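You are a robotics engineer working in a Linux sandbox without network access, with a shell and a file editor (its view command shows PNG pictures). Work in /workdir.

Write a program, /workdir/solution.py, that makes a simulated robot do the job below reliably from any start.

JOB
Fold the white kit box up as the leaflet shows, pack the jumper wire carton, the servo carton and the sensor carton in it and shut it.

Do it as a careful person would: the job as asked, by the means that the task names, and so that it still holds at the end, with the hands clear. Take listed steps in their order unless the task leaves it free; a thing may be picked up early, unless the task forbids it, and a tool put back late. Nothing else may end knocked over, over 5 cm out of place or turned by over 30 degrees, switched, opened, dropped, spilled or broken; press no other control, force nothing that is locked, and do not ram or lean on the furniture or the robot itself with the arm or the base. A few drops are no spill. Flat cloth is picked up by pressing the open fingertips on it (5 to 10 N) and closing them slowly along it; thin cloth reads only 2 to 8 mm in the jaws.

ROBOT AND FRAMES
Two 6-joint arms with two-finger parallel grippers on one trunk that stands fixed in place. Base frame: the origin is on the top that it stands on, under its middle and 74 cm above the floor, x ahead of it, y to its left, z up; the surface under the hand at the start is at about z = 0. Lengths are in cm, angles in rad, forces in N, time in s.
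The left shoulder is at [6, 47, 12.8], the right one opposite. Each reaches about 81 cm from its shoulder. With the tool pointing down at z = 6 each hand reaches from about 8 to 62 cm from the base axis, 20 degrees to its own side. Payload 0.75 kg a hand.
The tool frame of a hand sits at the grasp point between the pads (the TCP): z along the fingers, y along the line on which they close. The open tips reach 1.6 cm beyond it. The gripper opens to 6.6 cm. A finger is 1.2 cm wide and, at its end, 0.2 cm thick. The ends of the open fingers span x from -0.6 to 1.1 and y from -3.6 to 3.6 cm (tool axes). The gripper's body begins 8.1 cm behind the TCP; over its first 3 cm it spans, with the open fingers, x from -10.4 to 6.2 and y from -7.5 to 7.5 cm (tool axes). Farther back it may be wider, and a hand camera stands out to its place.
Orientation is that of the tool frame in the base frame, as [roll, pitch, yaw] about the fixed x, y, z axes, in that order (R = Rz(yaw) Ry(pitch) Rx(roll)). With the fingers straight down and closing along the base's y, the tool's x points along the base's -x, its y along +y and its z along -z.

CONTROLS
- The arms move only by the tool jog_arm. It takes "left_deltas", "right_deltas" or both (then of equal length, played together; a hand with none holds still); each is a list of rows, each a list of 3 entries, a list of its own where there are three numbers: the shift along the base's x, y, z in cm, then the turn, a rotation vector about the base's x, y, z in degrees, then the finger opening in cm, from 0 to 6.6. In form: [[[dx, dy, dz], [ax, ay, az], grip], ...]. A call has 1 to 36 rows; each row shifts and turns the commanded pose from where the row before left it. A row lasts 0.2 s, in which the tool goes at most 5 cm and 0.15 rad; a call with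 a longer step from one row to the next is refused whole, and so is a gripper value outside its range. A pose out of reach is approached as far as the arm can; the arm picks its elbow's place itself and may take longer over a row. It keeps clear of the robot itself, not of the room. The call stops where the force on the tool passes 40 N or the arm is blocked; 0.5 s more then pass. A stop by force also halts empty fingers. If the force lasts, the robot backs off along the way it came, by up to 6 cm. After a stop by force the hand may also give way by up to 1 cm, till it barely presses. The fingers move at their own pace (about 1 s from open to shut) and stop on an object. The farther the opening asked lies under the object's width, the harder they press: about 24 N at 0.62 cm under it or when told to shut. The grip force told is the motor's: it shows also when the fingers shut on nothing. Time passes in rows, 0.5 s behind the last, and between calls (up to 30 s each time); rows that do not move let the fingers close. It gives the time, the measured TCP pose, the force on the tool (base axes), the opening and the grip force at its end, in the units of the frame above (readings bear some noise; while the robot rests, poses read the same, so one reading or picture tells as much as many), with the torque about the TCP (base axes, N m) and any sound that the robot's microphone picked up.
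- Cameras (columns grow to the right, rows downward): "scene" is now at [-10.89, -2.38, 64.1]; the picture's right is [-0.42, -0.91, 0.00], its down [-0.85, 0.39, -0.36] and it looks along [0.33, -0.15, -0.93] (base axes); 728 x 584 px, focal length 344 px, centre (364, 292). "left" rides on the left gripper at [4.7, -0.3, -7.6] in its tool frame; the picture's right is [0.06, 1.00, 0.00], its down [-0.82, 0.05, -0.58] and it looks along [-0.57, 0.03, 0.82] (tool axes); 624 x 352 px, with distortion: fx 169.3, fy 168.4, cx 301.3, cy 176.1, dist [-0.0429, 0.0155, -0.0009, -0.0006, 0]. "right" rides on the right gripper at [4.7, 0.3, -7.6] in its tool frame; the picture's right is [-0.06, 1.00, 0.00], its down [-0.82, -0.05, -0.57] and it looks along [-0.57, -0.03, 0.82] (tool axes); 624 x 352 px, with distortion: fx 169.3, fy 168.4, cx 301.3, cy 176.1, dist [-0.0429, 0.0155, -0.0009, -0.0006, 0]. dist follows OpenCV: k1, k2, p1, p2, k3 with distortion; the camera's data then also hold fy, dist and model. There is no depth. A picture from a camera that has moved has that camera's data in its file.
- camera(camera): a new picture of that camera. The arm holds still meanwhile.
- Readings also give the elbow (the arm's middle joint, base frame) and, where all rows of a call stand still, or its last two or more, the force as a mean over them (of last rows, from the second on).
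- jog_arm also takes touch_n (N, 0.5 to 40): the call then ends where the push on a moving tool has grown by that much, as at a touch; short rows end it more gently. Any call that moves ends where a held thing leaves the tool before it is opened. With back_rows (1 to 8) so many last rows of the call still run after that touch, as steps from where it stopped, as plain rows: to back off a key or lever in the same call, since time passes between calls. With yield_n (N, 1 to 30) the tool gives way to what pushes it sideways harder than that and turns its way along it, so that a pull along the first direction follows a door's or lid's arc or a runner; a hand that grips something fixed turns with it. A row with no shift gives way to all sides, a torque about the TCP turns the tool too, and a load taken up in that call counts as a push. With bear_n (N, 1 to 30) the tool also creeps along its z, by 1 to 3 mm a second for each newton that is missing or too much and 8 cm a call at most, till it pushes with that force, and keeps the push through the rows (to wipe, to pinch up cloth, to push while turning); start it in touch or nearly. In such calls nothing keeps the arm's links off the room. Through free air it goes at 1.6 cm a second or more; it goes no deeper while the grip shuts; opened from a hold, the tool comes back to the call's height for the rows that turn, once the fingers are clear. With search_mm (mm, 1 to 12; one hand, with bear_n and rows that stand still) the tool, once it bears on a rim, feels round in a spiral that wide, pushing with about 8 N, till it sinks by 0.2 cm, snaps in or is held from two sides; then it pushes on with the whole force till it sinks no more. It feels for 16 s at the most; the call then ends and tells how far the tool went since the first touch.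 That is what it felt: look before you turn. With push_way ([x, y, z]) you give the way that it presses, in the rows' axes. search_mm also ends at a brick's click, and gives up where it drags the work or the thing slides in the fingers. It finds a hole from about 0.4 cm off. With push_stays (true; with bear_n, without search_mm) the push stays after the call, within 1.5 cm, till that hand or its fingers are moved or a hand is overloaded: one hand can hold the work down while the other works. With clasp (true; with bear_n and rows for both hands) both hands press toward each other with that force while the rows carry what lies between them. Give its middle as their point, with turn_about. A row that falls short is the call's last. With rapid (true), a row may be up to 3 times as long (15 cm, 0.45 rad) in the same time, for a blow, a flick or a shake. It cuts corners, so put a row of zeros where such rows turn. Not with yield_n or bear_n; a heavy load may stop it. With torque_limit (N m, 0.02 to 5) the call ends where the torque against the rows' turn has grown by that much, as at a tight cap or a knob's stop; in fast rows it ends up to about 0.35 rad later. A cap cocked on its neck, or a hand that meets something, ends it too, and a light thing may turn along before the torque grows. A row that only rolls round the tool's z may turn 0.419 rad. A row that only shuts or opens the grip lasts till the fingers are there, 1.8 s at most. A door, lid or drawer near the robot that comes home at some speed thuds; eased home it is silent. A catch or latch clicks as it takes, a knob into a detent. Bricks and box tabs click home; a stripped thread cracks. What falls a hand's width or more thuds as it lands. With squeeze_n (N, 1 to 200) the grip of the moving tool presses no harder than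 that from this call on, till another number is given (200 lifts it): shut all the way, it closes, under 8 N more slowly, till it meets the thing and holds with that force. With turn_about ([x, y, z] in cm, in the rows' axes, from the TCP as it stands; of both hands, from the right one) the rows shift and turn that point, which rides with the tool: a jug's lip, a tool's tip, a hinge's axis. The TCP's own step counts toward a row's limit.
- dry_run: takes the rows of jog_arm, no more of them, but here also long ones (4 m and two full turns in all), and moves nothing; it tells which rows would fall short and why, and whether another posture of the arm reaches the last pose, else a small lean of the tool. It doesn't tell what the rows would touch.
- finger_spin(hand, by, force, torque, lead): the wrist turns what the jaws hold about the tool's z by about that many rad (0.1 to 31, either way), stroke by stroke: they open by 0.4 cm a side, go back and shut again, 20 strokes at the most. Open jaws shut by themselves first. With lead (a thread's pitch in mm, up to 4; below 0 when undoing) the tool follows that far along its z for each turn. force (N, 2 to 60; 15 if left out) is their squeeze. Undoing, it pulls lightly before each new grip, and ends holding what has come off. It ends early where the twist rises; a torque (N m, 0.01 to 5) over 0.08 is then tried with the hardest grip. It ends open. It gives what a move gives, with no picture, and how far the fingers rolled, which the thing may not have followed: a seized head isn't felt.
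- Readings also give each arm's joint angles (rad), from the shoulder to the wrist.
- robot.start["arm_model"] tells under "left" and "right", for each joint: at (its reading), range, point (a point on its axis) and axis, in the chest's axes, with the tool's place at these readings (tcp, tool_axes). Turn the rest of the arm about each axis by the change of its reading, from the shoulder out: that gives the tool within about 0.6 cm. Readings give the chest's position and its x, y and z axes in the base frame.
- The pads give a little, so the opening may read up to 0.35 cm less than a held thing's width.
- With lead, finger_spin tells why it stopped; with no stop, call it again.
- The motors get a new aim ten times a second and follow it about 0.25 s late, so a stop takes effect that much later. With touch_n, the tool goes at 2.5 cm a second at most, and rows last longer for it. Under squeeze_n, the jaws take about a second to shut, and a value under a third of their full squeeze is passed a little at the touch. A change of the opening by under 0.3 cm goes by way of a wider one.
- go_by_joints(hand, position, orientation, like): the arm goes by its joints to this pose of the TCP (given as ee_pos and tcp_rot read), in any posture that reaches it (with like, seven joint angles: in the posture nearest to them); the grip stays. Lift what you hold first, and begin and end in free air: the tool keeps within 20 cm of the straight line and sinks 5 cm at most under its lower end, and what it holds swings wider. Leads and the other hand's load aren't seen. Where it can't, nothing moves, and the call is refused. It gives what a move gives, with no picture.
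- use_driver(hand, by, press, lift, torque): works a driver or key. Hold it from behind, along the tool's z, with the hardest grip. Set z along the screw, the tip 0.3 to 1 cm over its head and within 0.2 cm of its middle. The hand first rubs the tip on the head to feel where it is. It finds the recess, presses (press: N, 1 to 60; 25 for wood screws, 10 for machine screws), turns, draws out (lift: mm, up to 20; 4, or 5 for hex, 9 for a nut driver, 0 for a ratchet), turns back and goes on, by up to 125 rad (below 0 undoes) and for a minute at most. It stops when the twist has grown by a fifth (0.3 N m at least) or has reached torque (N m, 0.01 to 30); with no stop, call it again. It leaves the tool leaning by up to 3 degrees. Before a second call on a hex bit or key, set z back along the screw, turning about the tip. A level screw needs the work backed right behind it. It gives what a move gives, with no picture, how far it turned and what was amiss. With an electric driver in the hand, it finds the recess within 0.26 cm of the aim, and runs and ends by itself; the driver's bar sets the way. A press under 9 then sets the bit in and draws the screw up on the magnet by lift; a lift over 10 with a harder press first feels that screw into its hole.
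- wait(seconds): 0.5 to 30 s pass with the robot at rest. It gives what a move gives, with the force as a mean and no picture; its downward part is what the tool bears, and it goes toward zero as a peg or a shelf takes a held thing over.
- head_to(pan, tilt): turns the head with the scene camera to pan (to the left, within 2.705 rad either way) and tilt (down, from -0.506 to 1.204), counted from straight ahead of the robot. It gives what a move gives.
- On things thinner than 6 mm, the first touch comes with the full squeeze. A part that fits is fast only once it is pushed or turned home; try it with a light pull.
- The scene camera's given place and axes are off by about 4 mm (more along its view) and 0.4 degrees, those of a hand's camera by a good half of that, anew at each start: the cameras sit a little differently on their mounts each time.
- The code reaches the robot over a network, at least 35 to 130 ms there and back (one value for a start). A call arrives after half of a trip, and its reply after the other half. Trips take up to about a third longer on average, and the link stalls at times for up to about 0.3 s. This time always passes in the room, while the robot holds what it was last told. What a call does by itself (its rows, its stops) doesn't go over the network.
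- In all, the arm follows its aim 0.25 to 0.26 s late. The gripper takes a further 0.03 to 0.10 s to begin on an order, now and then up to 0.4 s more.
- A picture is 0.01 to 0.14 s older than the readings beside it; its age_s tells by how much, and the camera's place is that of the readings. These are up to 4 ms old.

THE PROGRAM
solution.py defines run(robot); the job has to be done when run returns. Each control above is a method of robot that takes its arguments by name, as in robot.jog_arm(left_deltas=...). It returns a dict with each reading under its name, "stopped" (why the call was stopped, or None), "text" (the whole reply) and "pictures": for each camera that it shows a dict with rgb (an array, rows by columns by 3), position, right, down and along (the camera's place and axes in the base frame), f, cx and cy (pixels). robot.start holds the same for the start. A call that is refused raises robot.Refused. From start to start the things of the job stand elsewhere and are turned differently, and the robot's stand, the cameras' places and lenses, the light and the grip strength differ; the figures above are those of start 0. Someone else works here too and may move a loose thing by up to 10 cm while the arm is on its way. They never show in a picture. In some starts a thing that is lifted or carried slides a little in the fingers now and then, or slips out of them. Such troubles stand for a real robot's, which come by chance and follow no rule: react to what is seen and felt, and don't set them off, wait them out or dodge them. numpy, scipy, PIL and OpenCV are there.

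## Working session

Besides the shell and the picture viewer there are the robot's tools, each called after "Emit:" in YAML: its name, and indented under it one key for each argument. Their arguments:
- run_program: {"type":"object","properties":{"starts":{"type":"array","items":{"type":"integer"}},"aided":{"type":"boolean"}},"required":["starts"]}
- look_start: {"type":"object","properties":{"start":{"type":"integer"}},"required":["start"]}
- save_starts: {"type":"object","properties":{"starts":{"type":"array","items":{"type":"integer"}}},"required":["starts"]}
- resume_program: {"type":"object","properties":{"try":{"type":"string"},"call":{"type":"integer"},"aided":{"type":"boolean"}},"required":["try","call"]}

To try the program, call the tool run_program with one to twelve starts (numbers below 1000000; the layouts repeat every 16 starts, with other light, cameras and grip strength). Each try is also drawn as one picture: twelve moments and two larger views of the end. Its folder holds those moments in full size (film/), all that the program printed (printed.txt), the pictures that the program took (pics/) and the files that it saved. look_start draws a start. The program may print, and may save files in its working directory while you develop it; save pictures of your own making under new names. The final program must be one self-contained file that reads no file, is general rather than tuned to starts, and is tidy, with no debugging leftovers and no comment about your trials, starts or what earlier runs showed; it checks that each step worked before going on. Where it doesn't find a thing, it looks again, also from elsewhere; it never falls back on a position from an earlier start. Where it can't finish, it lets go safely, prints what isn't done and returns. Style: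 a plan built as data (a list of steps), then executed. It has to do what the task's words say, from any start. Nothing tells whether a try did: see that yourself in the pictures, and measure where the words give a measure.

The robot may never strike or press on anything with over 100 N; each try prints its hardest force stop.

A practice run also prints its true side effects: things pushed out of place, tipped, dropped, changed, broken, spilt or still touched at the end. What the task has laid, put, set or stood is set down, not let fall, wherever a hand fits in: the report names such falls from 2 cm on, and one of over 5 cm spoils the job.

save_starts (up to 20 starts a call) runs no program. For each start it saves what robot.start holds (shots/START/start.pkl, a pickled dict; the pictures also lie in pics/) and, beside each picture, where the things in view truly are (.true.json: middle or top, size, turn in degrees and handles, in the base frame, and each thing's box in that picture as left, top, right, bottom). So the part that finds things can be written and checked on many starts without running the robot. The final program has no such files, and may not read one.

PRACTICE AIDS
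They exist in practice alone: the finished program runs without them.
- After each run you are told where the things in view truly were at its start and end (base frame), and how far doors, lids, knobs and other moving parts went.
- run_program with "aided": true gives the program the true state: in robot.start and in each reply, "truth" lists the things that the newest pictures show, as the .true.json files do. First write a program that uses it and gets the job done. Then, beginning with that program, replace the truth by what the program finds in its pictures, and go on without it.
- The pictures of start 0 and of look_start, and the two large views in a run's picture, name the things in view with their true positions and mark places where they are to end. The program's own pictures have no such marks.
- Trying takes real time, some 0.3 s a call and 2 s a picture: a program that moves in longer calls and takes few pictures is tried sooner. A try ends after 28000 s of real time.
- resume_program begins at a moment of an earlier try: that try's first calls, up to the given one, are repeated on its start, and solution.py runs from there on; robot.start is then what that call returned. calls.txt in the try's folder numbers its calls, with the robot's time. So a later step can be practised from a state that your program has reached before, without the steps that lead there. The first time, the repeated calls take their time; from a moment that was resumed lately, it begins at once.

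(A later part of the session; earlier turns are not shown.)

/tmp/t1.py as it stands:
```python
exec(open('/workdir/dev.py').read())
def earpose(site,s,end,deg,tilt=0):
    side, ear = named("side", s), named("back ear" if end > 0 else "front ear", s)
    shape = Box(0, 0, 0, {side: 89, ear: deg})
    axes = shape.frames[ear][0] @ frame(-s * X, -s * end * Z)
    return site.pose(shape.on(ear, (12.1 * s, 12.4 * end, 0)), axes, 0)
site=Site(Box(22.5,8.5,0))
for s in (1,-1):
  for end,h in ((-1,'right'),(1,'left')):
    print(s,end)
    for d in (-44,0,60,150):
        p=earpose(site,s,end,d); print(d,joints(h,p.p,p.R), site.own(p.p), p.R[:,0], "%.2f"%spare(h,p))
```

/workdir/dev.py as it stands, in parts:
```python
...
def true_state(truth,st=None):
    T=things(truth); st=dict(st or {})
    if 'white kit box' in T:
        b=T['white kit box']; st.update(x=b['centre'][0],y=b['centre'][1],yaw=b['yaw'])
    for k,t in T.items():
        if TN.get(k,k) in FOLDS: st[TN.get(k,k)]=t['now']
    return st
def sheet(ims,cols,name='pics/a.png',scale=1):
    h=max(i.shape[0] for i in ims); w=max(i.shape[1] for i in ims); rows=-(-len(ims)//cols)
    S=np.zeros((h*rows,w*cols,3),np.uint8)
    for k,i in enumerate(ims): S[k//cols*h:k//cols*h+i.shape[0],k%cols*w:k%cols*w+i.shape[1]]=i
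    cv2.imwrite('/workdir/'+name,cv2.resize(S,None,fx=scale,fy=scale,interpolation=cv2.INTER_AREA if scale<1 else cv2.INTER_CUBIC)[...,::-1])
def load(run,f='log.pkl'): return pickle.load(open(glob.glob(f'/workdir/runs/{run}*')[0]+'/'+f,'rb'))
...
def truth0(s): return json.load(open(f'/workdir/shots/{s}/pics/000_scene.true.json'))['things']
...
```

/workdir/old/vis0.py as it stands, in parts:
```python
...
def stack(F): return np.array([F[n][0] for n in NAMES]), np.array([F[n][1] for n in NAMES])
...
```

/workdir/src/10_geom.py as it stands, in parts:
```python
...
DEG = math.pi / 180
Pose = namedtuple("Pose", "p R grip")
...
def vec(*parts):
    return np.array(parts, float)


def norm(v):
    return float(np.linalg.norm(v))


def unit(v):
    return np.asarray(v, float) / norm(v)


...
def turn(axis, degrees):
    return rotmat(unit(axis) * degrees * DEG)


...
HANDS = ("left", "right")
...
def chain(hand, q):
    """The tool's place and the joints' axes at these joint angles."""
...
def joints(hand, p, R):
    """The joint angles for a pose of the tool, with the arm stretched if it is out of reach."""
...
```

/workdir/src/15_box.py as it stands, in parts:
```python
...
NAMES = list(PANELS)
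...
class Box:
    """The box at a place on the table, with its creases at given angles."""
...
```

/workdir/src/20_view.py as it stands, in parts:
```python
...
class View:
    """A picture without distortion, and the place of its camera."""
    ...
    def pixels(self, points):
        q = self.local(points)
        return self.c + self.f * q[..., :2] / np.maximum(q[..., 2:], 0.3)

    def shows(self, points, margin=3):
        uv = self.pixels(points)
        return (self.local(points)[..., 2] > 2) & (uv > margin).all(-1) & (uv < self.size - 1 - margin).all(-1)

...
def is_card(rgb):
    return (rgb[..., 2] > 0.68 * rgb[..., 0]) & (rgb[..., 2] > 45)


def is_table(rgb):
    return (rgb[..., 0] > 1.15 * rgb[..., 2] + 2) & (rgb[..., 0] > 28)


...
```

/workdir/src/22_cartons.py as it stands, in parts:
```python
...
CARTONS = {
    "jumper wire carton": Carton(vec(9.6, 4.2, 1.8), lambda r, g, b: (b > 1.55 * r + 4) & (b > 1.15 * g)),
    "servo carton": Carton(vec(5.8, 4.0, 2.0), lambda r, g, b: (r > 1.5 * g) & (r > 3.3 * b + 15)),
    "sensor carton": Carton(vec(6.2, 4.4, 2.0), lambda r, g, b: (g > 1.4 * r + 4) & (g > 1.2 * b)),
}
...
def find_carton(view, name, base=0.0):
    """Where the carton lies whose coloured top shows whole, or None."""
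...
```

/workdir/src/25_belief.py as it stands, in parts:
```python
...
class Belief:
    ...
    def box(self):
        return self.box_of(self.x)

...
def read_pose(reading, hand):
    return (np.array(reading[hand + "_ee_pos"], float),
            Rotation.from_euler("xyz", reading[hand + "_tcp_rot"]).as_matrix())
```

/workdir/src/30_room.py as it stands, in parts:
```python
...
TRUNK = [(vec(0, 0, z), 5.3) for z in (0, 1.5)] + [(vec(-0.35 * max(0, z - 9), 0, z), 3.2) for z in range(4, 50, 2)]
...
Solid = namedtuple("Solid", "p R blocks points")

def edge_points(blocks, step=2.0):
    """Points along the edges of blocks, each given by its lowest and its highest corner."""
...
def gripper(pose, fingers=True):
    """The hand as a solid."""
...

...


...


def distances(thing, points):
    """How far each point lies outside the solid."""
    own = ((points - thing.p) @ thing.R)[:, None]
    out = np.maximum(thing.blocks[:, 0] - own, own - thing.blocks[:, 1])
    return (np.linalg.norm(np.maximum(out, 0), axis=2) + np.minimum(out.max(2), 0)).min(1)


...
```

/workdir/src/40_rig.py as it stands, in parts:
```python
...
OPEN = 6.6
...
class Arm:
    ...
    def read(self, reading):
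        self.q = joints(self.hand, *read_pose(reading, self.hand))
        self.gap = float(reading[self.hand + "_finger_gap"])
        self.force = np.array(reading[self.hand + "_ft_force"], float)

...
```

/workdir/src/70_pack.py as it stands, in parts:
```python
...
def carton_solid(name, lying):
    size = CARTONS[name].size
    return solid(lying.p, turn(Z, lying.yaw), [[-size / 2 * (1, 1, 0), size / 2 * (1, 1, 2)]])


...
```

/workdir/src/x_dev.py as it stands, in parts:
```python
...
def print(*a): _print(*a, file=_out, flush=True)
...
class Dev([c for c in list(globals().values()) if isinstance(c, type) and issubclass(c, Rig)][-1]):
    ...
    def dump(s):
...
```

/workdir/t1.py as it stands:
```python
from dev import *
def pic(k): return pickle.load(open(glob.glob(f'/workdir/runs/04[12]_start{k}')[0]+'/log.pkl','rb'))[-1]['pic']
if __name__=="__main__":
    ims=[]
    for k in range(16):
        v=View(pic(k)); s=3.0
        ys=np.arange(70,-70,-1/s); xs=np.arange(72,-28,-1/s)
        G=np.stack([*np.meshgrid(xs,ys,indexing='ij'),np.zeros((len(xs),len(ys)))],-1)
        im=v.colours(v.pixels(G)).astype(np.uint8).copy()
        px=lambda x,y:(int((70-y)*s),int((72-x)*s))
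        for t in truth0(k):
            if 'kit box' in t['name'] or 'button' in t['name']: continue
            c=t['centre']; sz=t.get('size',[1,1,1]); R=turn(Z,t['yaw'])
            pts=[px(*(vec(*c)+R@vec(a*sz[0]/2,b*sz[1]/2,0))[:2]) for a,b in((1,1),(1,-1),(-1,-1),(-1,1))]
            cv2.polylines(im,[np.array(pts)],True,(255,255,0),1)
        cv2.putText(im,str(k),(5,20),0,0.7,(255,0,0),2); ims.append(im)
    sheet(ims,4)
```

Emit:
run_program:
  starts: [13,2,3,15,14,4]
  aided: true

```text
start 13: the program ran to its end; ended at 24 s after 21 calls; force stops 0; side effects: none; picture: runs/067_start13/film.png
truly, at the start (base frame, cm): white kit box middle [18.2, 14.4, 0.2], turned -1.0 degrees; jumper wire carton middle [11.3, -16.4, 0.9], turned -61.0 degrees; white kit box inside top [18.2, 14.6, 0.3], turned -1.0 degrees; servo carton middle [1.3, -18.0, 1.0], turned -139.0 degrees; sensor carton middle [31.7, -15.8, 1.0], turned 161.0 degrees; box leaflet middle [48.7, 17.8, 13.3], turned -70.0 degrees; white kit box right side middle [29.9, 14.3, 0.2], turned to 0.0 degrees (shut 90.0, open 0.0); white kit box right front ear middle [29.8, 3.0, 0.2], turned to -0.0 degrees (shut 90.0, open 0.0); white kit box inner wall middle [18.0, -2.5, 0.2], turned to -0.0 degrees (shut 90.0, open 0.0); white kit box right back ear middle [30.1, 25.5, 0.2], turned to 0.0 degrees (shut 90.0, open 0.0); white kit box front wall middle [18.1, 3.2, 0.2], turned to -0.0 degrees (shut 90.0, open 0.0); white kit box wall top middle [18.0, 0.3, 0.2], turned to -0.0 degrees (shut 90.0, open 0.0); white kit box back wall middle [18.4, 25.7, 0.2], turned to -0.0 degrees (shut 90.0, open 0.0); label printer power button middle [48.1, -40.2, 8.3], slid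 to -0.0 (shut 0.0, open 0.2); white kit box right lid wing middle [29.2, 36.6, 0.2], turned to 0.0 degrees (shut 90.0, open 0.0); white kit box left side middle [6.5, 14.6, 0.2], turned to 0.0 degrees (shut 90.0, open 0.0)
truly, at the end (base frame, cm): white kit box middle [16.1, 8.6, 0.2], turned -2.0 degrees; jumper wire carton middle [11.3, -16.4, 0.9], turned -61.0 degrees; white kit box inside top [16.1, 8.8, 0.3], turned -2.0 degrees; servo carton middle [1.3, -18.0, 1.0], turned -139.0 degrees; sensor carton middle [31.7, -15.8, 1.0], turned 161.0 degrees; white kit box lid middle [17.0, 30.5, 0.2], turned to 0.0 degrees (shut 90.0, open 0.0); white kit box lid flap middle [17.5, 40.7, 0.2], turned to 0.0 degrees (shut 90.0, open 0.0); white kit box right lid wing middle [27.7, 30.4, 0.2], turned to 0.0 degrees (shut 90.0, open 0.0); white kit box left lid wing middle [6.4, 31.3, 0.2], turned to 0.0 degrees (shut 90.0, open 0.0); white kit box back wall middle [16.6, 19.8, 0.2], turned to -0.0 degrees (shut 90.0, open 0.0); white kit box right back ear middle [28.3, 19.3, 0.2], turned to 0.1 degrees (shut 90.0, open 0.0); white kit box left back ear middle [4.9, 20.3, 0.2], turned to 0.2 degrees (shut 90.0, open 0.0); label printer power button middle [48.1, -40.2, 8.3], slid to -0.0 (shut 0.0, open 0.2); white kit box inner wall middle [15.4, -8.3, 0.2], turned to 0.0 degrees (shut 90.0, open 0.0); white kit box right side middle [27.8, 8.1, 0.2], turned to 0.1 degrees (shut 90.0, open 0.0); box leaflet middle [48.7, 17.8, 13.3], turned -70.0 degrees
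truly, parts that move: white kit box right side turns from 90 (shut) to 0 (open) degrees: 0 at the start, 0 to 0.1 on the way, 0.1 at the end; white kit box right front ear turns from 90 (shut) to 0 (open) degrees: -0 at the start, -0 to -0 on the way, 0 at the end; white kit box inner wall turns from 90 (shut) to 0 (open) degrees: -0 at the start, -0 to -0 on the way, 0 at the end; white kit box right back ear turns from 90 (shut) to 0 (open) degrees: 0 at the start, 0 to 0.1 on the way, 0.1 at the end; white kit box front wall turns from 90 (shut) to 0 (open) degrees: -0 at the start, -0 to -0 on the way, 0 at the end; white kit box wall top turns from 90 (shut) to 0 (open) degrees: -0 at the start, -0 to -0 on the way, 0 at the end; white kit box back wall turns from 90 (shut) to 0 (open) degrees: -0 at the start, -0 to -0 on the way, -0 at the end; label printer power button slides from 0 (shut) to 2 (open) mm: -0 at the start, -0 to -0 on the way, -0 at the end

start 2: the program ran to its end; ended at 23 s after 21 calls; force stops 0; side effects: none; picture: runs/067_start2/film.png
truly, at the start (base frame, cm): white kit box middle [16.5, 3.7, 0.2], turned 4.0 degrees; jumper wire carton middle [16.5, -28.4, 0.9], turned -87.0 degrees; white kit box inside top [16.5, 3.9, 0.3], turned 4.0 degrees; servo carton middle [24.2, -41.4, 1.0], turned 143.0 degrees; sensor carton middle [4.3, -17.5, 1.0], turned -93.0 degrees; label printer power button middle [48.1, -50.2, 8.3], slid to -0.0 (shut 0.0, open 0.2); tape dispenser middle [62.5, 50.0, 3.6], turned -87.0 degrees; white kit box right lid wing middle [25.7, 26.6, 0.2], turned to 0.0 degrees (shut 90.0, open 0.0); box leaflet middle [42.5, 15.5, 13.3], turned -95.0 degrees; white kit box lid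 flap middle [14.4, 35.8, 0.2], turned to 0.0 degrees (shut 90.0, open 0.0); label printer middle [56.9, -47.0, 6.5], turned -92.0 degrees; white kit box lid middle [15.1, 25.6, 0.2], turned to 0.0 degrees (shut 90.0, open 0.0); white kit box right back ear middle [27.4, 15.6, 0.2], turned to 0.0 degrees (shut 90.0, open 0.0); white kit box back wall middle [15.8, 14.9, 0.2], turned to -0.0 degrees (shut 90.0, open 0.0)
truly, at the end (base frame, cm): white kit box middle [12.0, 3.7, 0.2], turned 2.0 degrees; jumper wire carton middle [16.5, -28.4, 0.9], turned -87.0 degrees; white kit box inside top [12.0, 3.9, 0.3], turned 2.0 degrees; servo carton middle [24.2, -41.4, 1.0], turned 143.0 degrees; sensor carton middle [2.5, -18.1, 1.0], turned -75.0 degrees; white kit box right lid wing middle [21.8, 26.4, 0.2], turned to 0.0 degrees (shut 90.0, open 0.0); white kit box lid flap middle [10.7, 35.8, 0.2], turned to 0.0 degrees (shut 90.0, open 0.0); white kit box lid middle [11.1, 25.6, 0.2], turned to 0.0 degrees (shut 90.0, open 0.0); white kit box right back ear middle [23.3, 15.3, 0.2], turned to 0.1 degrees (shut 90.0, open 0.0); white kit box back wall middle [11.6, 14.9, 0.2], turned to -0.0 degrees (shut 90.0, open 0.0); white kit box inner wall middle [12.7, -13.3, 0.2], turned to -0.0 degrees (shut 90.0, open 0.0); white kit box left lid wing middle [0.4, 25.5, 0.2], turned to 0.0 degrees (shut 90.0, open 0.0); box leaflet middle [42.5, 15.5, 13.3], turned -95.0 degrees; white kit box wall top middle [12.6, -10.4, 0.2], turned to 0.0 degrees (shut 90.0, open 0.0); white kit box right front ear middle [24.2, -7.1, 0.2], turned to 0.1 degrees (shut 90.0, open 0.0); white kit box front wall middle [12.5, -7.5, 0.2], turned to 0.1 degrees (shut 90.0, open 0.0)
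truly, parts that move: label printer power button slides from 0 (shut) to 2 (open) mm: -0 at the start, -0 to -0 on the way, -0 at the end; white kit box right lid wing turns from 90 (shut) to 0 (open) degrees: 0 at the start, 0 to 0 on the way, 0 at the end; white kit box lid flap turns from 90 (shut) to 0 (open) degrees: 0 at the start, 0 to 0 on the way, 0 at the end; white kit box lid turns from 90 (shut) to 0 (open) degrees: 0 at the start, 0 to 0 on the way, 0 at the end; white kit box right back ear turns from 90 (shut) to 0 (open) degrees: 0 at the start, 0 to 0.1 on the way, 0.1 at the end; white kit box back wall turns from 90 (shut) to 0 (open) degrees: -0 at the start, -0 to -0 on the way, -0 at the end; white kit box left lid wing turns from 90 (shut) to 0 (open) degrees: 0 at the start, 0 to 0 on the way, 0 at the end; white kit box inner wall turns from 90 (shut) to 0 (open) degrees: -0 at the start, -0 to -0 on the way, -0 at the end

start 3: the program ran to its end; ended at 25 s after 21 calls; force stops 0; side effects: none; picture: runs/067_start3/film.png
truly, at the start (base frame, cm): white kit box middle [2.7, 16.0, 0.2], turned -1.0 degrees; jumper wire carton middle [12.3, -14.5, 0.9], turned 128.0 degrees; white kit box inside top [2.8, 16.1, 0.3], turned -1.0 degrees; servo carton middle [1.5, -11.5, 1.0], turned 18.0 degrees; sensor carton middle [26.1, 2.4, 1.0], turned -97.0 degrees; box leaflet middle [44.7, 7.4, 13.3], turned -84.0 degrees; white kit box right front ear middle [14.3, 4.6, 0.2], turned to -0.0 degrees (shut 90.0, open 0.0); white kit box right side middle [14.5, 15.9, 0.2], turned to 0.0 degrees (shut 90.0, open 0.0); white kit box right lid wing middle [13.6, 38.1, 0.2], turned to 0.0 degrees (shut 90.0, open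 0.0); white kit box right back ear middle [14.6, 27.0, 0.2], turned to 0.0 degrees (shut 90.0, open 0.0); white kit box wall top middle [2.6, 1.9, 0.2], turned to -0.0 degrees (shut 90.0, open 0.0); white kit box front wall middle [2.6, 4.8, 0.2], turned to -0.0 degrees (shut 90.0, open 0.0); white kit box inner wall middle [2.6, -1.0, 0.2], turned to -0.0 degrees (shut 90.0, open 0.0); white kit box lid middle [3.0, 37.9, 0.2], turned to 0.0 degrees (shut 90.0, open 0.0); white kit box back wall middle [2.9, 27.2, 0.2], turned to -0.0 degrees (shut 90.0, open 0.0); white kit box left front ear middle [-9.1, 4.8, 0.2], turned to -0.0 degrees (shut 90.0, open 0.0)
truly, at the end (base frame, cm): white kit box middle [13.8, 12.3, 0.2], turned 2.0 degrees; jumper wire carton middle [12.3, -14.5, 0.9], turned 128.0 degrees; white kit box inside top [13.8, 12.4, 0.3], turned 2.0 degrees; servo carton middle [1.5, -11.5, 1.0], turned 18.0 degrees; sensor carton middle [30.6, 2.0, 1.0], turned -90.0 degrees; white kit box right lid wing middle [23.5, 35.0, 0.2], turned to 0.0 degrees (shut 90.0, open 0.0); white kit box lid middle [12.9, 34.2, 0.2], turned to -0.0 degrees (shut 90.0, open 0.0); white kit box right back ear middle [25.0, 23.9, 0.2], turned to 0.1 degrees (shut 90.0, open 0.0); white kit box back wall middle [13.3, 23.5, 0.2], turned to 0.0 degrees (shut 90.0, open 0.0); white kit box lid flap middle [12.5, 44.4, 0.2], turned to 0.0 degrees (shut 90.0, open 0.0); label printer power button middle [43.1, -35.2, 8.3], slid to -0.0 (shut 0.0, open 0.2); white kit box left lid wing middle [2.2, 34.1, 0.2], turned to 0.0 degrees (shut 90.0, open 0.0); white kit box left back ear middle [1.7, 22.9, 0.2], turned to 0.2 degrees (shut 90.0, open 0.0); white kit box right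 side middle [25.5, 12.8, 0.2], turned to 0.2 degrees (shut 90.0, open 0.0); white kit box left side middle [2.1, 11.8, 0.2], turned to 0.2 degrees (shut 90.0, open 0.0); white kit box inner wall middle [14.5, -4.7, 0.2], turned to 0.0 degrees (shut 90.0, open 0.0)
truly, parts that move: white kit box right front ear turns from 90 (shut) to 0 (open) degrees: -0 at the start, -0 to 0.3 on the way, 0.3 at the end; white kit box right side turns from 90 (shut) to 0 (open) degrees: 0 at the start, 0 to 0.2 on the way, 0.2 at the end; white kit box right lid wing turns from 90 (shut) to 0 (open) degrees: 0 at the start, 0 to 0 on the way, 0 at the end; white kit box right back ear turns from 90 (shut) to 0 (open) degrees: 0 at the start, 0 to 0.1 on the way, 0.1 at the end; white kit box wall top turns from 90 (shut) to 0 (open) degrees: -0 at the start, -0 to -0 on the way, 0 at the end; white kit box front wall turns from 90 (shut) to 0 (open) degrees: -0 at the start, -0 to -0 on the way, 0 at the end; white kit box inner wall turns from 90 (shut) to 0 (open) degrees: -0 at the start, -0 to -0 on the way, 0 at the end; white kit box lid turns from 90 (shut) to 0 (open) degrees: 0 at the start, 0 to 0 on the way, -0 at the end

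start 15: the program ran to its end; ended at 23 s after 21 calls; force stops 0; side effects: none; picture: runs/067_start15/film.png
truly, at the start (base frame, cm): white kit box middle [1.4, 18.8, 0.2], turned -9.0 degrees; jumper wire carton middle [16.9, -19.2, 0.9], turned 63.0 degrees; white kit box inside top [1.5, 18.9, 0.3], turned -9.0 degrees; servo carton middle [3.8, -12.8, 1.0], turned -65.0 degrees; sensor carton middle [18.1, -0.1, 1.0], turned -113.0 degrees; box leaflet middle [39.2, 32.3, 13.3], turned -104.0 degrees; label printer power button middle [43.1, -35.2, 8.3], slid to -0.0 (shut 0.0, open 0.2); label printer middle [51.9, -32.0, 6.5], turned -92.0 degrees; white kit box right side middle [13.0, 16.9, 0.2], turned to 0.0 degrees (shut 90.0, open 0.0); white kit box right front ear middle [11.3, 5.8, 0.2], turned to -0.0 degrees (shut 90.0, open 0.0); white kit box right back ear middle [14.7, 28.0, 0.2], turned to 0.0 degrees (shut 90.0, open 0.0); white kit box right lid wing middle [15.4, 39.1, 0.2], turned to 0.0 degrees (shut 90.0, open 0.0); white kit box back wall middle [3.2, 29.9, 0.2], turned to -0.0 degrees (shut 90.0, open 0.0); white kit box inner wall middle [-1.2, 2.0, 0.2], turned to -0.0 degrees (shut 90.0, open 0.0); white kit box wall top middle [-0.8, 4.8, 0.2], turned to -0.0 degrees (shut 90.0, open 0.0); white kit box front wall middle [-0.3, 7.7, 0.2], turned to -0.0 degrees (shut 90.0, open 0.0)
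truly, at the end (base frame, cm): white kit box middle [9.2, 14.3, 0.2], turned -5.0 degrees; jumper wire carton middle [16.9, -19.2, 0.9], turned 63.0 degrees; white kit box inside top [9.2, 14.5, 0.3], turned -5.0 degrees; servo carton middle [3.8, -12.8, 1.0], turned -65.0 degrees; sensor carton middle [22.4, -2.8, 1.0], turned -130.0 degrees; white kit box right lid wing middle [21.6, 35.6, 0.2], turned to 0.1 degrees (shut 90.0, open 0.0); white kit box right back ear middle [21.7, 24.5, 0.2], turned to 0.2 degrees (shut 90.0, open 0.0); white kit box lid middle [10.9, 36.2, 0.2], turned to -0.0 degrees (shut 90.0, open 0.0); box leaflet middle [39.2, 32.3, 13.3], turned -104.0 degrees; white kit box back wall middle [10.1, 25.5, 0.2], turned to 0.0 degrees (shut 90.0, open 0.0); white kit box lid flap middle [11.8, 46.4, 0.2], turned to 0.0 degrees (shut 90.0, open 0.0); label printer power button middle [43.1, -35.2, 8.3], slid to -0.0 (shut 0.0, open 0.2); white kit box left lid wing middle [0.3, 37.3, 0.2], turned to 0.0 degrees (shut 90.0, open 0.0); white kit box right side middle [20.9, 13.4, 0.2], turned to 0.2 degrees (shut 90.0, open 0.0); white kit box left back ear middle [-1.6, 26.4, 0.2], turned to 0.2 degrees (shut 90.0, open 0.0); label printer middle [51.9, -32.0, 6.5], turned -92.0 degrees
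truly, parts that move: label printer power button slides from 0 (shut) to 2 (open) mm: -0 at the start, -0 to -0 on the way, -0 at the end; white kit box right side turns from 90 (shut) to 0 (open) degrees: 0 at the start, 0 to 0.2 on the way, 0.2 at the end; white kit box right front ear turns from 90 (shut) to 0 (open) degrees: -0 at the start, -0 to 0.4 on the way, 0.3 at the end; white kit box right back ear turns from 90 (shut) to 0 (open) degrees: 0 at the start, 0 to 0.2 on the way, 0.2 at the end; white kit box right lid wing turns from 90 (shut) to 0 (open) degrees: 0 at the start, 0 to 0.1 on the way, 0.1 at the end; white kit box back wall turns from 90 (shut) to 0 (open) degrees: -0 at the start, -0 to 0.2 on the way, 0 at the end; white kit box inner wall turns from 90 (shut) to 0 (open) degrees: -0 at the start, -0 to -0 on the way, -0 at the end; white kit box wall top turns from 90 (shut) to 0 (open) degrees: -0 at the start, -0 to -0 on the way, 0 at the end

start 14: the program ran to its end; ended at 23 s after 21 calls; force stops 0; side effects: none; picture: runs/067_start14/film.png
truly, at the start (base frame, cm): white kit box middle [7.4, -15.7, 0.2], turned -179.0 degrees; jumper wire carton middle [8.3, 24.8, 0.9], turned -42.0 degrees; white kit box inside top [7.4, -15.9, 0.3], turned -179.0 degrees; servo carton middle [19.3, 14.7, 1.0], turned 166.0 degrees; sensor carton middle [0.9, 11.0, 1.0], turned -106.0 degrees; white kit box left side middle [19.1, -15.5, 0.2], turned to 0.0 degrees (shut 90.0, open 0.0); white kit box left front ear middle [18.9, -4.3, 0.2], turned to -0.0 degrees (shut 90.0, open 0.0); white kit box left back ear middle [19.3, -26.7, 0.2], turned to 0.0 degrees (shut 90.0, open 0.0); white kit box front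 wall middle [7.2, -4.5, 0.2], turned to -0.0 degrees (shut 90.0, open 0.0); white kit box wall top middle [7.1, -1.6, 0.2], turned to -0.0 degrees (shut 90.0, open 0.0); white kit box inner wall middle [7.1, 1.2, 0.2], turned to -0.0 degrees (shut 90.0, open 0.0); white kit box back wall middle [7.6, -26.9, 0.2], turned to -0.0 degrees (shut 90.0, open 0.0); white kit box left lid wing middle [18.5, -37.8, 0.2], turned to 0.0 degrees (shut 90.0, open 0.0); white kit box lid middle [7.8, -37.6, 0.2], turned to 0.0 degrees (shut 90.0, open 0.0); white kit box right side middle [-4.3, -15.9, 0.2], turned to 0.0 degrees (shut 90.0, open 0.0); white kit box right front ear middle [-4.5, -4.7, 0.2], turned to -0.0 degrees (shut 90.0, open 0.0)
truly, at the end (base frame, cm): white kit box middle [16.8, -15.5, 0.2], turned -180.0 degrees; jumper wire carton middle [8.3, 24.8, 0.9], turned -42.0 degrees; white kit box inside top [16.8, -15.7, 0.3], turned -180.0 degrees; servo carton middle [19.3, 14.7, 1.0], turned 166.0 degrees; sensor carton middle [0.9, 11.0, 1.0], turned -106.0 degrees; white kit box lid middle [16.9, -37.4, 0.2], turned to 0.0 degrees (shut 90.0, open 0.0); white kit box back wall middle [16.9, -26.7, 0.2], turned to -0.0 degrees (shut 90.0, open 0.0); white kit box left lid wing middle [27.6, -37.7, 0.2], turned to 0.0 degrees (shut 90.0, open 0.0); white kit box left back ear middle [28.6, -26.6, 0.2], turned to 0.1 degrees (shut 90.0, open 0.0); white kit box right lid wing middle [6.2, -37.8, 0.2], turned to 0.0 degrees (shut 90.0, open 0.0); white kit box lid flap middle [17.0, -47.7, 0.2], turned to 0.0 degrees (shut 90.0, open 0.0); white kit box right back ear middle [5.2, -26.7, 0.2], turned to 0.1 degrees (shut 90.0, open 0.0); white kit box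 left side middle [28.5, -15.4, 0.2], turned to 0.1 degrees (shut 90.0, open 0.0); white kit box right side middle [5.1, -15.6, 0.2], turned to 0.2 degrees (shut 90.0, open 0.0); white kit box front wall middle [16.7, -4.3, 0.2], turned to 0.2 degrees (shut 90.0, open 0.0); white kit box left front ear middle [28.4, -4.2, 0.2], turned to -0.0 degrees (shut 90.0, open 0.0)
truly, parts that move: white kit box left side turns from 90 (shut) to 0 (open) degrees: 0 at the start, 0 to 0.1 on the way, 0.1 at the end; white kit box left front ear turns from 90 (shut) to 0 (open) degrees: -0 at the start, -0 to -0 on the way, -0 at the end; white kit box left back ear turns from 90 (shut) to 0 (open) degrees: 0 at the start, 0 to 0.1 on the way, 0.1 at the end; white kit box front wall turns from 90 (shut) to 0 (open) degrees: -0 at the start, -0 to 0.2 on the way, 0.2 at the end; white kit box wall top turns from 90 (shut) to 0 (open) degrees: -0 at the start, -0 to -0 on the way, 0 at the end; white kit box inner wall turns from 90 (shut) to 0 (open) degrees: -0 at the start, -0 to -0 on the way, 0 at the end; white kit box back wall turns from 90 (shut) to 0 (open) degrees: -0 at the start, -0 to 0.1 on the way, -0 at the end; white kit box left lid wing turns from 90 (shut) to 0 (open) degrees: 0 at the start, 0 to 0 on the way, 0 at the end

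start 4: the program ran to its end; ended at 22 s after 21 calls; force stops 0; side effects: none; picture: runs/067_start4/film.png
truly, at the start (base frame, cm): white kit box middle [11.0, -17.4, 0.2], turned 172.0 degrees; jumper wire carton middle [14.4, 15.8, 0.9], turned -82.0 degrees; white kit box inside top [11.0, -17.6, 0.3], turned 172.0 degrees; servo carton middle [23.2, 10.0, 1.0], turned -98.0 degrees; sensor carton middle [0.9, 11.0, 1.0], turned 93.0 degrees; white kit box left side middle [22.6, -19.1, 0.2], turned to 0.0 degrees (shut 90.0, open 0.0); white kit box left front ear middle [24.2, -7.9, 0.2], turned to -0.0 degrees (shut 90.0, open 0.0); white kit box left back ear middle [21.0, -30.1, 0.2], turned to 0.0 degrees (shut 90.0, open 0.0); white kit box inner wall middle [13.4, -0.6, 0.2], turned to -0.0 degrees (shut 90.0, open 0.0); white kit box front wall middle [12.6, -6.3, 0.2], turned to -0.0 degrees (shut 90.0, open 0.0); white kit box wall top middle [13.0, -3.4, 0.2], turned to -0.0 degrees (shut 90.0, open 0.0); white kit box back wall middle [9.4, -28.5, 0.2], turned to -0.0 degrees (shut 90.0, open 0.0); white kit box left lid wing middle [18.4, -40.9, 0.2], turned to 0.0 degrees (shut 90.0, open 0.0); white kit box lid middle [7.9, -39.1, 0.2], turned to 0.0 degrees (shut 90.0, open 0.0); white kit box right side middle [-0.6, -15.7, 0.2], turned to 0.0 degrees (shut 90.0, open 0.0); white kit box right front ear middle [1.0, -4.6, 0.2], turned to -0.0 degrees (shut 90.0, open 0.0)
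truly, at the end (base frame, cm): white kit box middle [11.4, -21.1, 0.2], turned 170.0 degrees; jumper wire carton middle [14.4, 15.8, 0.9], turned -82.0 degrees; white kit box inside top [11.4, -21.3, 0.3], turned 170.0 degrees; servo carton middle [23.2, 10.0, 1.0], turned -98.0 degrees; sensor carton middle [0.9, 11.0, 1.0], turned 93.0 degrees; white kit box left back ear middle [21.0, -34.1, 0.2], turned to 0.1 degrees (shut 90.0, open 0.0); white kit box left side middle [23.0, -23.1, 0.2], turned to 0.1 degrees (shut 90.0, open 0.0); white kit box back wall middle [9.5, -32.2, 0.2], turned to 0.0 degrees (shut 90.0, open 0.0); white kit box left lid wing middle [18.1, -44.9, 0.2], turned to 0.0 degrees (shut 90.0, open 0.0); white kit box lid middle [7.7, -42.7, 0.2], turned to -0.0 degrees (shut 90.0, open 0.0); white kit box left front ear middle [24.9, -12.0, 0.2], turned to 0.0 degrees (shut 90.0, open 0.0); white kit box right back ear middle [-2.0, -30.1, 0.2], turned to 0.1 degrees (shut 90.0, open 0.0); white kit box front wall middle [13.4, -10.1, 0.2], turned to -0.0 degrees (shut 90.0, open 0.0); white kit box right side middle [-0.1, -19.1, 0.2], turned to 0.1 degrees (shut 90.0, open 0.0); white kit box right lid wing middle [-2.9, -41.2, 0.2], turned to 0.0 degrees (shut 90.0, open 0.0); white kit box lid flap middle [5.9, -52.8, 0.2], turned to 0.0 degrees (shut 90.0, open 0.0)
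truly, parts that move: white kit box left side turns from 90 (shut) to 0 (open) degrees: 0 at the start, 0 to 0.1 on the way, 0.1 at the end; white kit box left front ear turns from 90 (shut) to 0 (open) degrees: -0 at the start, -0 to -0 on the way, 0 at the end; white kit box left back ear turns from 90 (shut) to 0 (open) degrees: 0 at the start, 0 to 0.1 on the way, 0.1 at the end; white kit box inner wall turns from 90 (shut) to 0 (open) degrees: -0 at the start, -0 to -0 on the way, 0 at the end; white kit box front wall turns from 90 (shut) to 0 (open) degrees: -0 at the start, -0 to -0 on the way, -0 at the end; white kit box wall top turns from 90 (shut) to 0 (open) degrees: -0 at the start, -0 to -0 on the way, 0 at the end; white kit box back wall turns from 90 (shut) to 0 (open) degrees: -0 at the start, -0 to 0.1 on the way, 0 at the end; white kit box left lid wing turns from 90 (shut) to 0 (open) degrees: 0 at the start, 0 to 0 on the way, 0 at the end
```

```bash
cd /workdir; ./last
```

```text
== /workdir/runs/067_start13
#9 11s pressed 4 (18.2,14.4,-1.0,t0)   |l [2.81 4.08 0.15] F=[ 0 -3 13] g=6.5
#12 13s want 16.7 10.4 4 (17.3,12.0,-2.0,t0)   |l [2.02 3.05 0.21] F=[-4 11  1] g=6.6
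#15 18s pressed 8 (17.3,12.0,-2.0,t0)   |l [2.9  4.18 0.2 ] F=[ 0 -1 17] g=6.5
#18 19s want 15.8 8.0 3 (16.1,8.6,-2.0,t0)   |l [2.47 3.99 0.24] F=[-3 13  5] g=6.6
#21 23s end (16.1,8.6,-2.0,t0)  
== /workdir/runs/067_start14
#9 11s pressed 4 (7.4,-15.7,-179.0,t0)   |r [2.99 4.2  0.28] F=[-1  3 18] g=6.6
#12 12s want 12.4 -15.7 -179 (12.1,-15.6,-179.0,t0)   |r [3.06 4.13 0.29] F=[-7 10  3] g=6.6
#15 17s pressed 8 (12.1,-15.7,-179.0,t0)   |r [2.87 4.31 0.26] F=[ 1 -2 22] g=6.6
#18 19s want 17.1 -15.7 -179 (16.7,-15.4,-180.0,t0)   |r [2.88 4.32 0.29] F=[-10   8   9] g=6.6
#21 23s end (16.8,-15.5,-180.0,t0)  
== /workdir/runs/067_start15
#9 11s pressed 4 (1.4,18.8,-9.0,t0)   |l [3.03 4.24 0.42] F=[ 2  5 33] g=6.5
#12 13s want 6.4 16.3 -5 (5.2,16.4,-7.0,t0)   |l [3.47 4.2  0.41] F=[-10  13  18] g=6.6
#15 17s pressed 8 (5.2,16.4,-7.0,t0)   |l [3.03 4.14 0.4 ] F=[ 2  0 30] g=6.5
#18 19s want 10.2 13.9 -3 (9.1,14.2,-5.0,t0)   |l [3.35 3.92 0.39] F=[-10  12  14] g=6.6
#21 23s end (9.2,14.3,-5.0,t0)  
== /workdir/runs/067_start2
#9 11s pressed 4 (16.5,3.7,4.0,t0)   |l [ 2.92  4.23 -0.02] F=[ 1 -2  7] g=6.6
#12 12s want 13.5 3.7 4 (14.4,3.7,3.0,t0)   |l [2.2  4.35 0.01] F=[  4 -13  -1] g=6.6
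#15 17s pressed 8 (14.4,3.7,3.0,t0)   |l [ 2.98  4.31 -0.03] F=[ 0  1 14] g=6.6
#18 18s want 11.4 3.7 3 (12.1,3.6,2.0,t0)   |l [2.55 4.37 0.03] F=[  4 -12   2] g=6.6
#21 22s end (12.0,3.7,2.0,t0)  
== /workdir/runs/067_start3
#9 12s pressed 4 (2.7,16.0,-1.0,t0)   |l [2.95 4.04 0.51] F=[-1  4 25] g=6.4
#12 14s want 8.7 14.5 -1 (8.3,14.0,1.0,t0)   |l [3.11 4.28 0.46] F=[-7 11 12] g=6.5
#15 18s pressed 8 (8.4,14.0,1.0,t0)   |l [2.91 4.08 0.44] F=[-1  6 22] g=6.4
#18 20s want 14.4 12.5 1 (13.8,12.2,2.0,t0)   |l [3.22 4.12 0.36] F=[-8 11 12] g=6.6
#21 25s end (13.8,12.3,2.0,t0)  
== /workdir/runs/067_start4
#9 11s pressed 4 (11.0,-17.4,172.0,t0)   |r [2.97 4.22 0.32] F=[ 1 -1 19] g=6.6
#12 12s want 11.0 -21.4 172 (11.3,-19.9,171.0,t0)   |r [2.95 5.16 0.33] F=[  1 -14   3] g=6.6
#15 17s pressed 8 (11.3,-20.0,171.0,t0)   |r [2.9  4.16 0.29] F=[-3 -4 19] g=6.6
#18 18s want 11.3 -24.0 171 (11.4,-21.1,170.0,t0)   |r [3.51 7.06 0.29] F=[  1 -12  -4] g=6.6
#21 22s end (11.4,-21.1,170.0,t0)  
```

```bash
cd /workdir
cat > src/28_survey.py <<'E'

# ---------------------------------------------------------------- the table from above

CELL = 0.5
CORNER = vec(-35, -75, 0)
GROUND = CORNER + CELL * np.stack(np.meshgrid(np.arange(220), np.arange(300), [0], indexing="ij"), -1)[:, :, 0]
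WORK = vec(15, 0, 0)  # about the middle of where the hands work
LEAFLET_LEAN, LEAFLET_HEIGHT, THING_HEIGHT = 25, 27, 15


def cells(points):
    """Column and row of points in the map, as OpenCV takes them."""
    return np.round((points - CORNER)[..., 1::-1] / CELL).astype(np.int32)


def painted(outlines, grown=0.0):
    """The map of what lies within so far of any of the outlines."""
    mask = np.zeros(GROUND.shape[:2], np.uint8)
    for outline in outlines:
        cv2.fillPoly(mask, [cells(outline)], 1)
    return depth(mask) > -grown


def depth(mask):
    """How far each cell lies inside the mask; outside it, below zero."""
    inside, outside = (cv2.distanceTransform(part.astype(np.uint8), cv2.DIST_L2, 0) for part in (mask > 0, mask == 0))
    return np.clip(CELL * (inside - outside) - CELL / 2 * np.sign(inside - outside), -99, 99)


def patches(mask, area):
    """The connected parts of the mask that cover so many cm², largest first."""
    _, labels, stats, _ = cv2.connectedComponentsWithStats(mask.astype(np.uint8))
    sizes = stats[1:, cv2.CC_STAT_AREA] * CELL ** 2
    return [labels == k + 1 for k in np.argsort(-sizes) if sizes[k] >= area]


def hull(points):
    return points[cv2.convexHull(points[:, :2].astype(np.float32), returnPoints=False)[:, 0]]


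def cast(view, points):
    """Where on the table the camera sees these points."""
    return view.p + (points - view.p) * view.p[2] / np.maximum(view.p[2] - points[..., 2:], 5)


class Survey:
    """A picture of the head's camera, laid flat on the table. Bodies are clouds of points that hide it."""

    def __init__(self, view, bodies):
        self.view = view
        colours = view.colours(view.pixels(GROUND))
        self.seen = view.shows(GROUND) & ~painted([hull(cast(view, body)) for body in bodies], 1.0)
        self.wood, self.card = is_table(colours) & self.seen, is_card(colours) & ~is_table(colours) & self.seen

    def outlines(self, box):
        return [cast(self.view, box.corners(name)) for name in NAMES]

    def find_box(self, box, reach, turns):
        """The place, within reach and turned by one of the turns, where the box's outline parts card from wood."""
        contrast, best = self.card.astype(np.float32) - self.wood, (-1, None)
        column, row = cells(box.centre)
        near = np.linalg.norm(GROUND - box.centre, axis=2) <= reach
        for yaw in box.yaw + np.array(turns):
            inside = depth(painted(self.outlines(Box(*box.centre[:2], yaw, box.folds))))
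            rim = np.pad(np.sign(inside) * (np.abs(inside) < 1.5), 80)[row:row + 161, column:column + 161]
            score = cv2.filter2D(contrast, -1, rim / np.abs(rim).sum(), borderType=cv2.BORDER_CONSTANT) * near
            at = np.unravel_index(np.argmax(score), score.shape)
            if score[at] > best[0]:
                best = (score[at], (*(box.centre + GROUND[at] - GROUND[row, column])[:2], yaw))
        return best

    def table(self):
        wood = depth(self.wood) > 1
        return painted([hull(GROUND[patches(depth(wood) > -8, 0)[0] & wood])], 1.0)

    def heights(self, table, known):
        """How high the things stand that are on the table but not within the known outlines."""
        strange = (depth(table) > 1.5) & self.seen & ~self.wood & ~painted(known, 1.5)
        strange = depth(depth(strange) > 1.2) > -1.2
        white = patches(depth((depth(strange & self.card) > -1) & strange) > 1.5, 120)
        height = np.zeros(table.shape)
        if white:
            board = painted([hull(GROUND[sum(part for part in white if depth(white[0])[part].max() > -22) > 0])], 1.5)
            height, strange = leaning_board(hull(GROUND[board])), strange & (depth(board) < -2)
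        return np.maximum(height, THING_HEIGHT * (sum(patches(strange, 25)) > 0))


def leaning_board(outline):
    """The heights of a board that shows with this outline and stands on the edge that faces the hands."""
    corners = cv2.approxPolyDP(outline[:, :2].astype(np.float32), 1.2, True)[:, 0]
    ends = np.c_[corners, np.zeros(len(corners))]
    rays = (ends - WORK) / np.linalg.norm(ends - WORK, axis=1, keepdims=True)
    k = np.argmin(np.cross(rays, np.roll(rays, -1, 0))[:, 2] * np.sign(cv2.contourArea(corners, True)))
    a, b = ends[k], ends[(k + 1) % len(ends)]
    away = np.cross(Z, unit(b - a))
    along, back = (GROUND - a) @ unit(b - a), (GROUND - a) @ away * np.sign((a - WORK) @ away)
    within = (along > -0.5) & (along < norm(b - a) + 0.5) & (back > 0) & (back < 20)
    return within * np.minimum(LEAFLET_HEIGHT, 1 + back / math.tan(LEAFLET_LEAN * DEG))
E
python3 - <<'E'
s=open('/workdir/src/30_room.py').read()
s=s.replace('''def distances(thing, points):''','''def ball(middle, radius):
    return middle + radius * BALL


def robot_bodies(poses):
    """The robot as clouds of points, each filling a convex part."""
    bodies = [np.vstack([ball(*a), ball(*b)]) for a, b in zip(TRUNK, TRUNK[1:])]
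    for hand, pose in poses.items():
        base, _, elbow, wrist = chain(hand, joints(hand, pose.p, pose.R)).points[:4]
        bodies += [edge_points([block], 30) + base * (1, 1, 0) for block in BASE] + [gripper(pose).points]
        bodies += [np.vstack([ball(a, 5), ball(b, 5)]) for a, b in ((base, elbow), (elbow, wrist))]
    return bodies


def distances(thing, points):''')
s=s.replace('''Solid = namedtuple''','''BASE = np.array([[(-10, -7, 0), (10, 7, 3)], [(-7, -10, 0), (7, 10, 3)], [(-19, -6, 0), (0, 6, 8)],
                 [(-6, -6, 0), (6, 6, 18)]])
BALL = np.array([unit(way) for way in itertools.product((-1, 0, 1), repeat=3) if any(way)])
Solid = namedtuple''')
open('/workdir/src/30_room.py','w').write(s)
E
cat > t2.py <<'E'
from t1 import *
def entry(k): return pickle.load(open(glob.glob(f'/workdir/runs/04[12]_start{k}')[0]+'/log.pkl','rb'))[-1]
def survey(k):
    e=entry(k); v=View(e['pic']); poses={h:Pose(*read_pose(e['r'],h),OPEN) for h in HANDS}
    S=Survey(v,robot_bodies(poses)); score,place=S.find_box(Box(15,0,0),99,range(0,360,3)); box=Box(*place)
    L={n:find_carton(v,n) for n in CARTONS}
    table=S.table(); known=S.outlines(box)+[hull(cast(v,carton_solid(n,l).points)) for n,l in L.items() if l]
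    return S,score,box,L,table,S.heights(table,known)
if __name__=="__main__":
    ims=[]; keep={}
    for k in range(16):
        t0=time.time(); S,score,box,L,table,H=survey(k); T=true_state(truth0(k)); keep[k]=(box.centre,box.yaw,{n:tuple(l) for n,l in L.items()},table,H)
        print(k,'%.2f'%score,box.centre[:2]-(T['x'],T['y']),(box.yaw-T['yaw']+180)%360-180,'%.1fs'%(time.time()-t0))
        im=S.view.colours(S.view.pixels(GROUND)).astype(np.uint8); im[~S.seen]=(0,0,120); im[H>0]=(im[H>0]*0.4+np.outer(H[H>0]/27,(150,0,0))).astype(np.uint8)
        im[np.abs(depth(table))<0.3]=(0,255,0)
        for t in truth0(k):
            if t['name'] in('box leaflet','label printer','tape dispenser'):
                c=t['centre']; sz=t['size']; R=turn(Z,t['yaw']); cv2.polylines(im,[cells(np.array([vec(*c)+R@vec(a*sz[0]/2,b*sz[1]/2,0) for a,b in((1,1),(1,-1),(-1,-1),(-1,1))]))],True,(255,255,0),1)
        ims.append(im[::-1,::-1])
    sheet(ims,4,scale=1.3); pickle.dump(keep,open('rooms.pkl','wb'))
E
python3 t2.py
```

```text
0 0.19 [-20.9 -16.1] 43.0 0.9s
1 0.48 [-0.5  0.6] -2.0 0.9s
2 0.64 [0.  0.3] -1.0 0.9s
3 0.38 [0.8 1. ] 1.0 0.8s
4 0.49 [ 0.5 -0.1] -1.0 1.0s
5 0.58 [ 0.2 -0.5] 0.0 1.0s
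6 0.79 [-0.4  0.6] 1.0 0.9s
7 0.67 [-0.4 -0.6] -1.0 0.9s
8 0.61 [-0.7  0.9] 1.0 0.9s
9 0.43 [0.2 0.1] 0.0 0.9s
10 0.59 [ 0.5 -0.4] -1.0 0.9s
11 0.74 [0. 0.] -1.0 0.9s
12 0.59 [ 0.  -0.5] 0.0 0.9s
13 0.64 [-0.2 -0.9] 1.0 0.9s
14 0.52 [ 0.1 -0.3] -1.0 0.9s
15 0.28 [-0.4 -0.3] 0.0 0.9s
```

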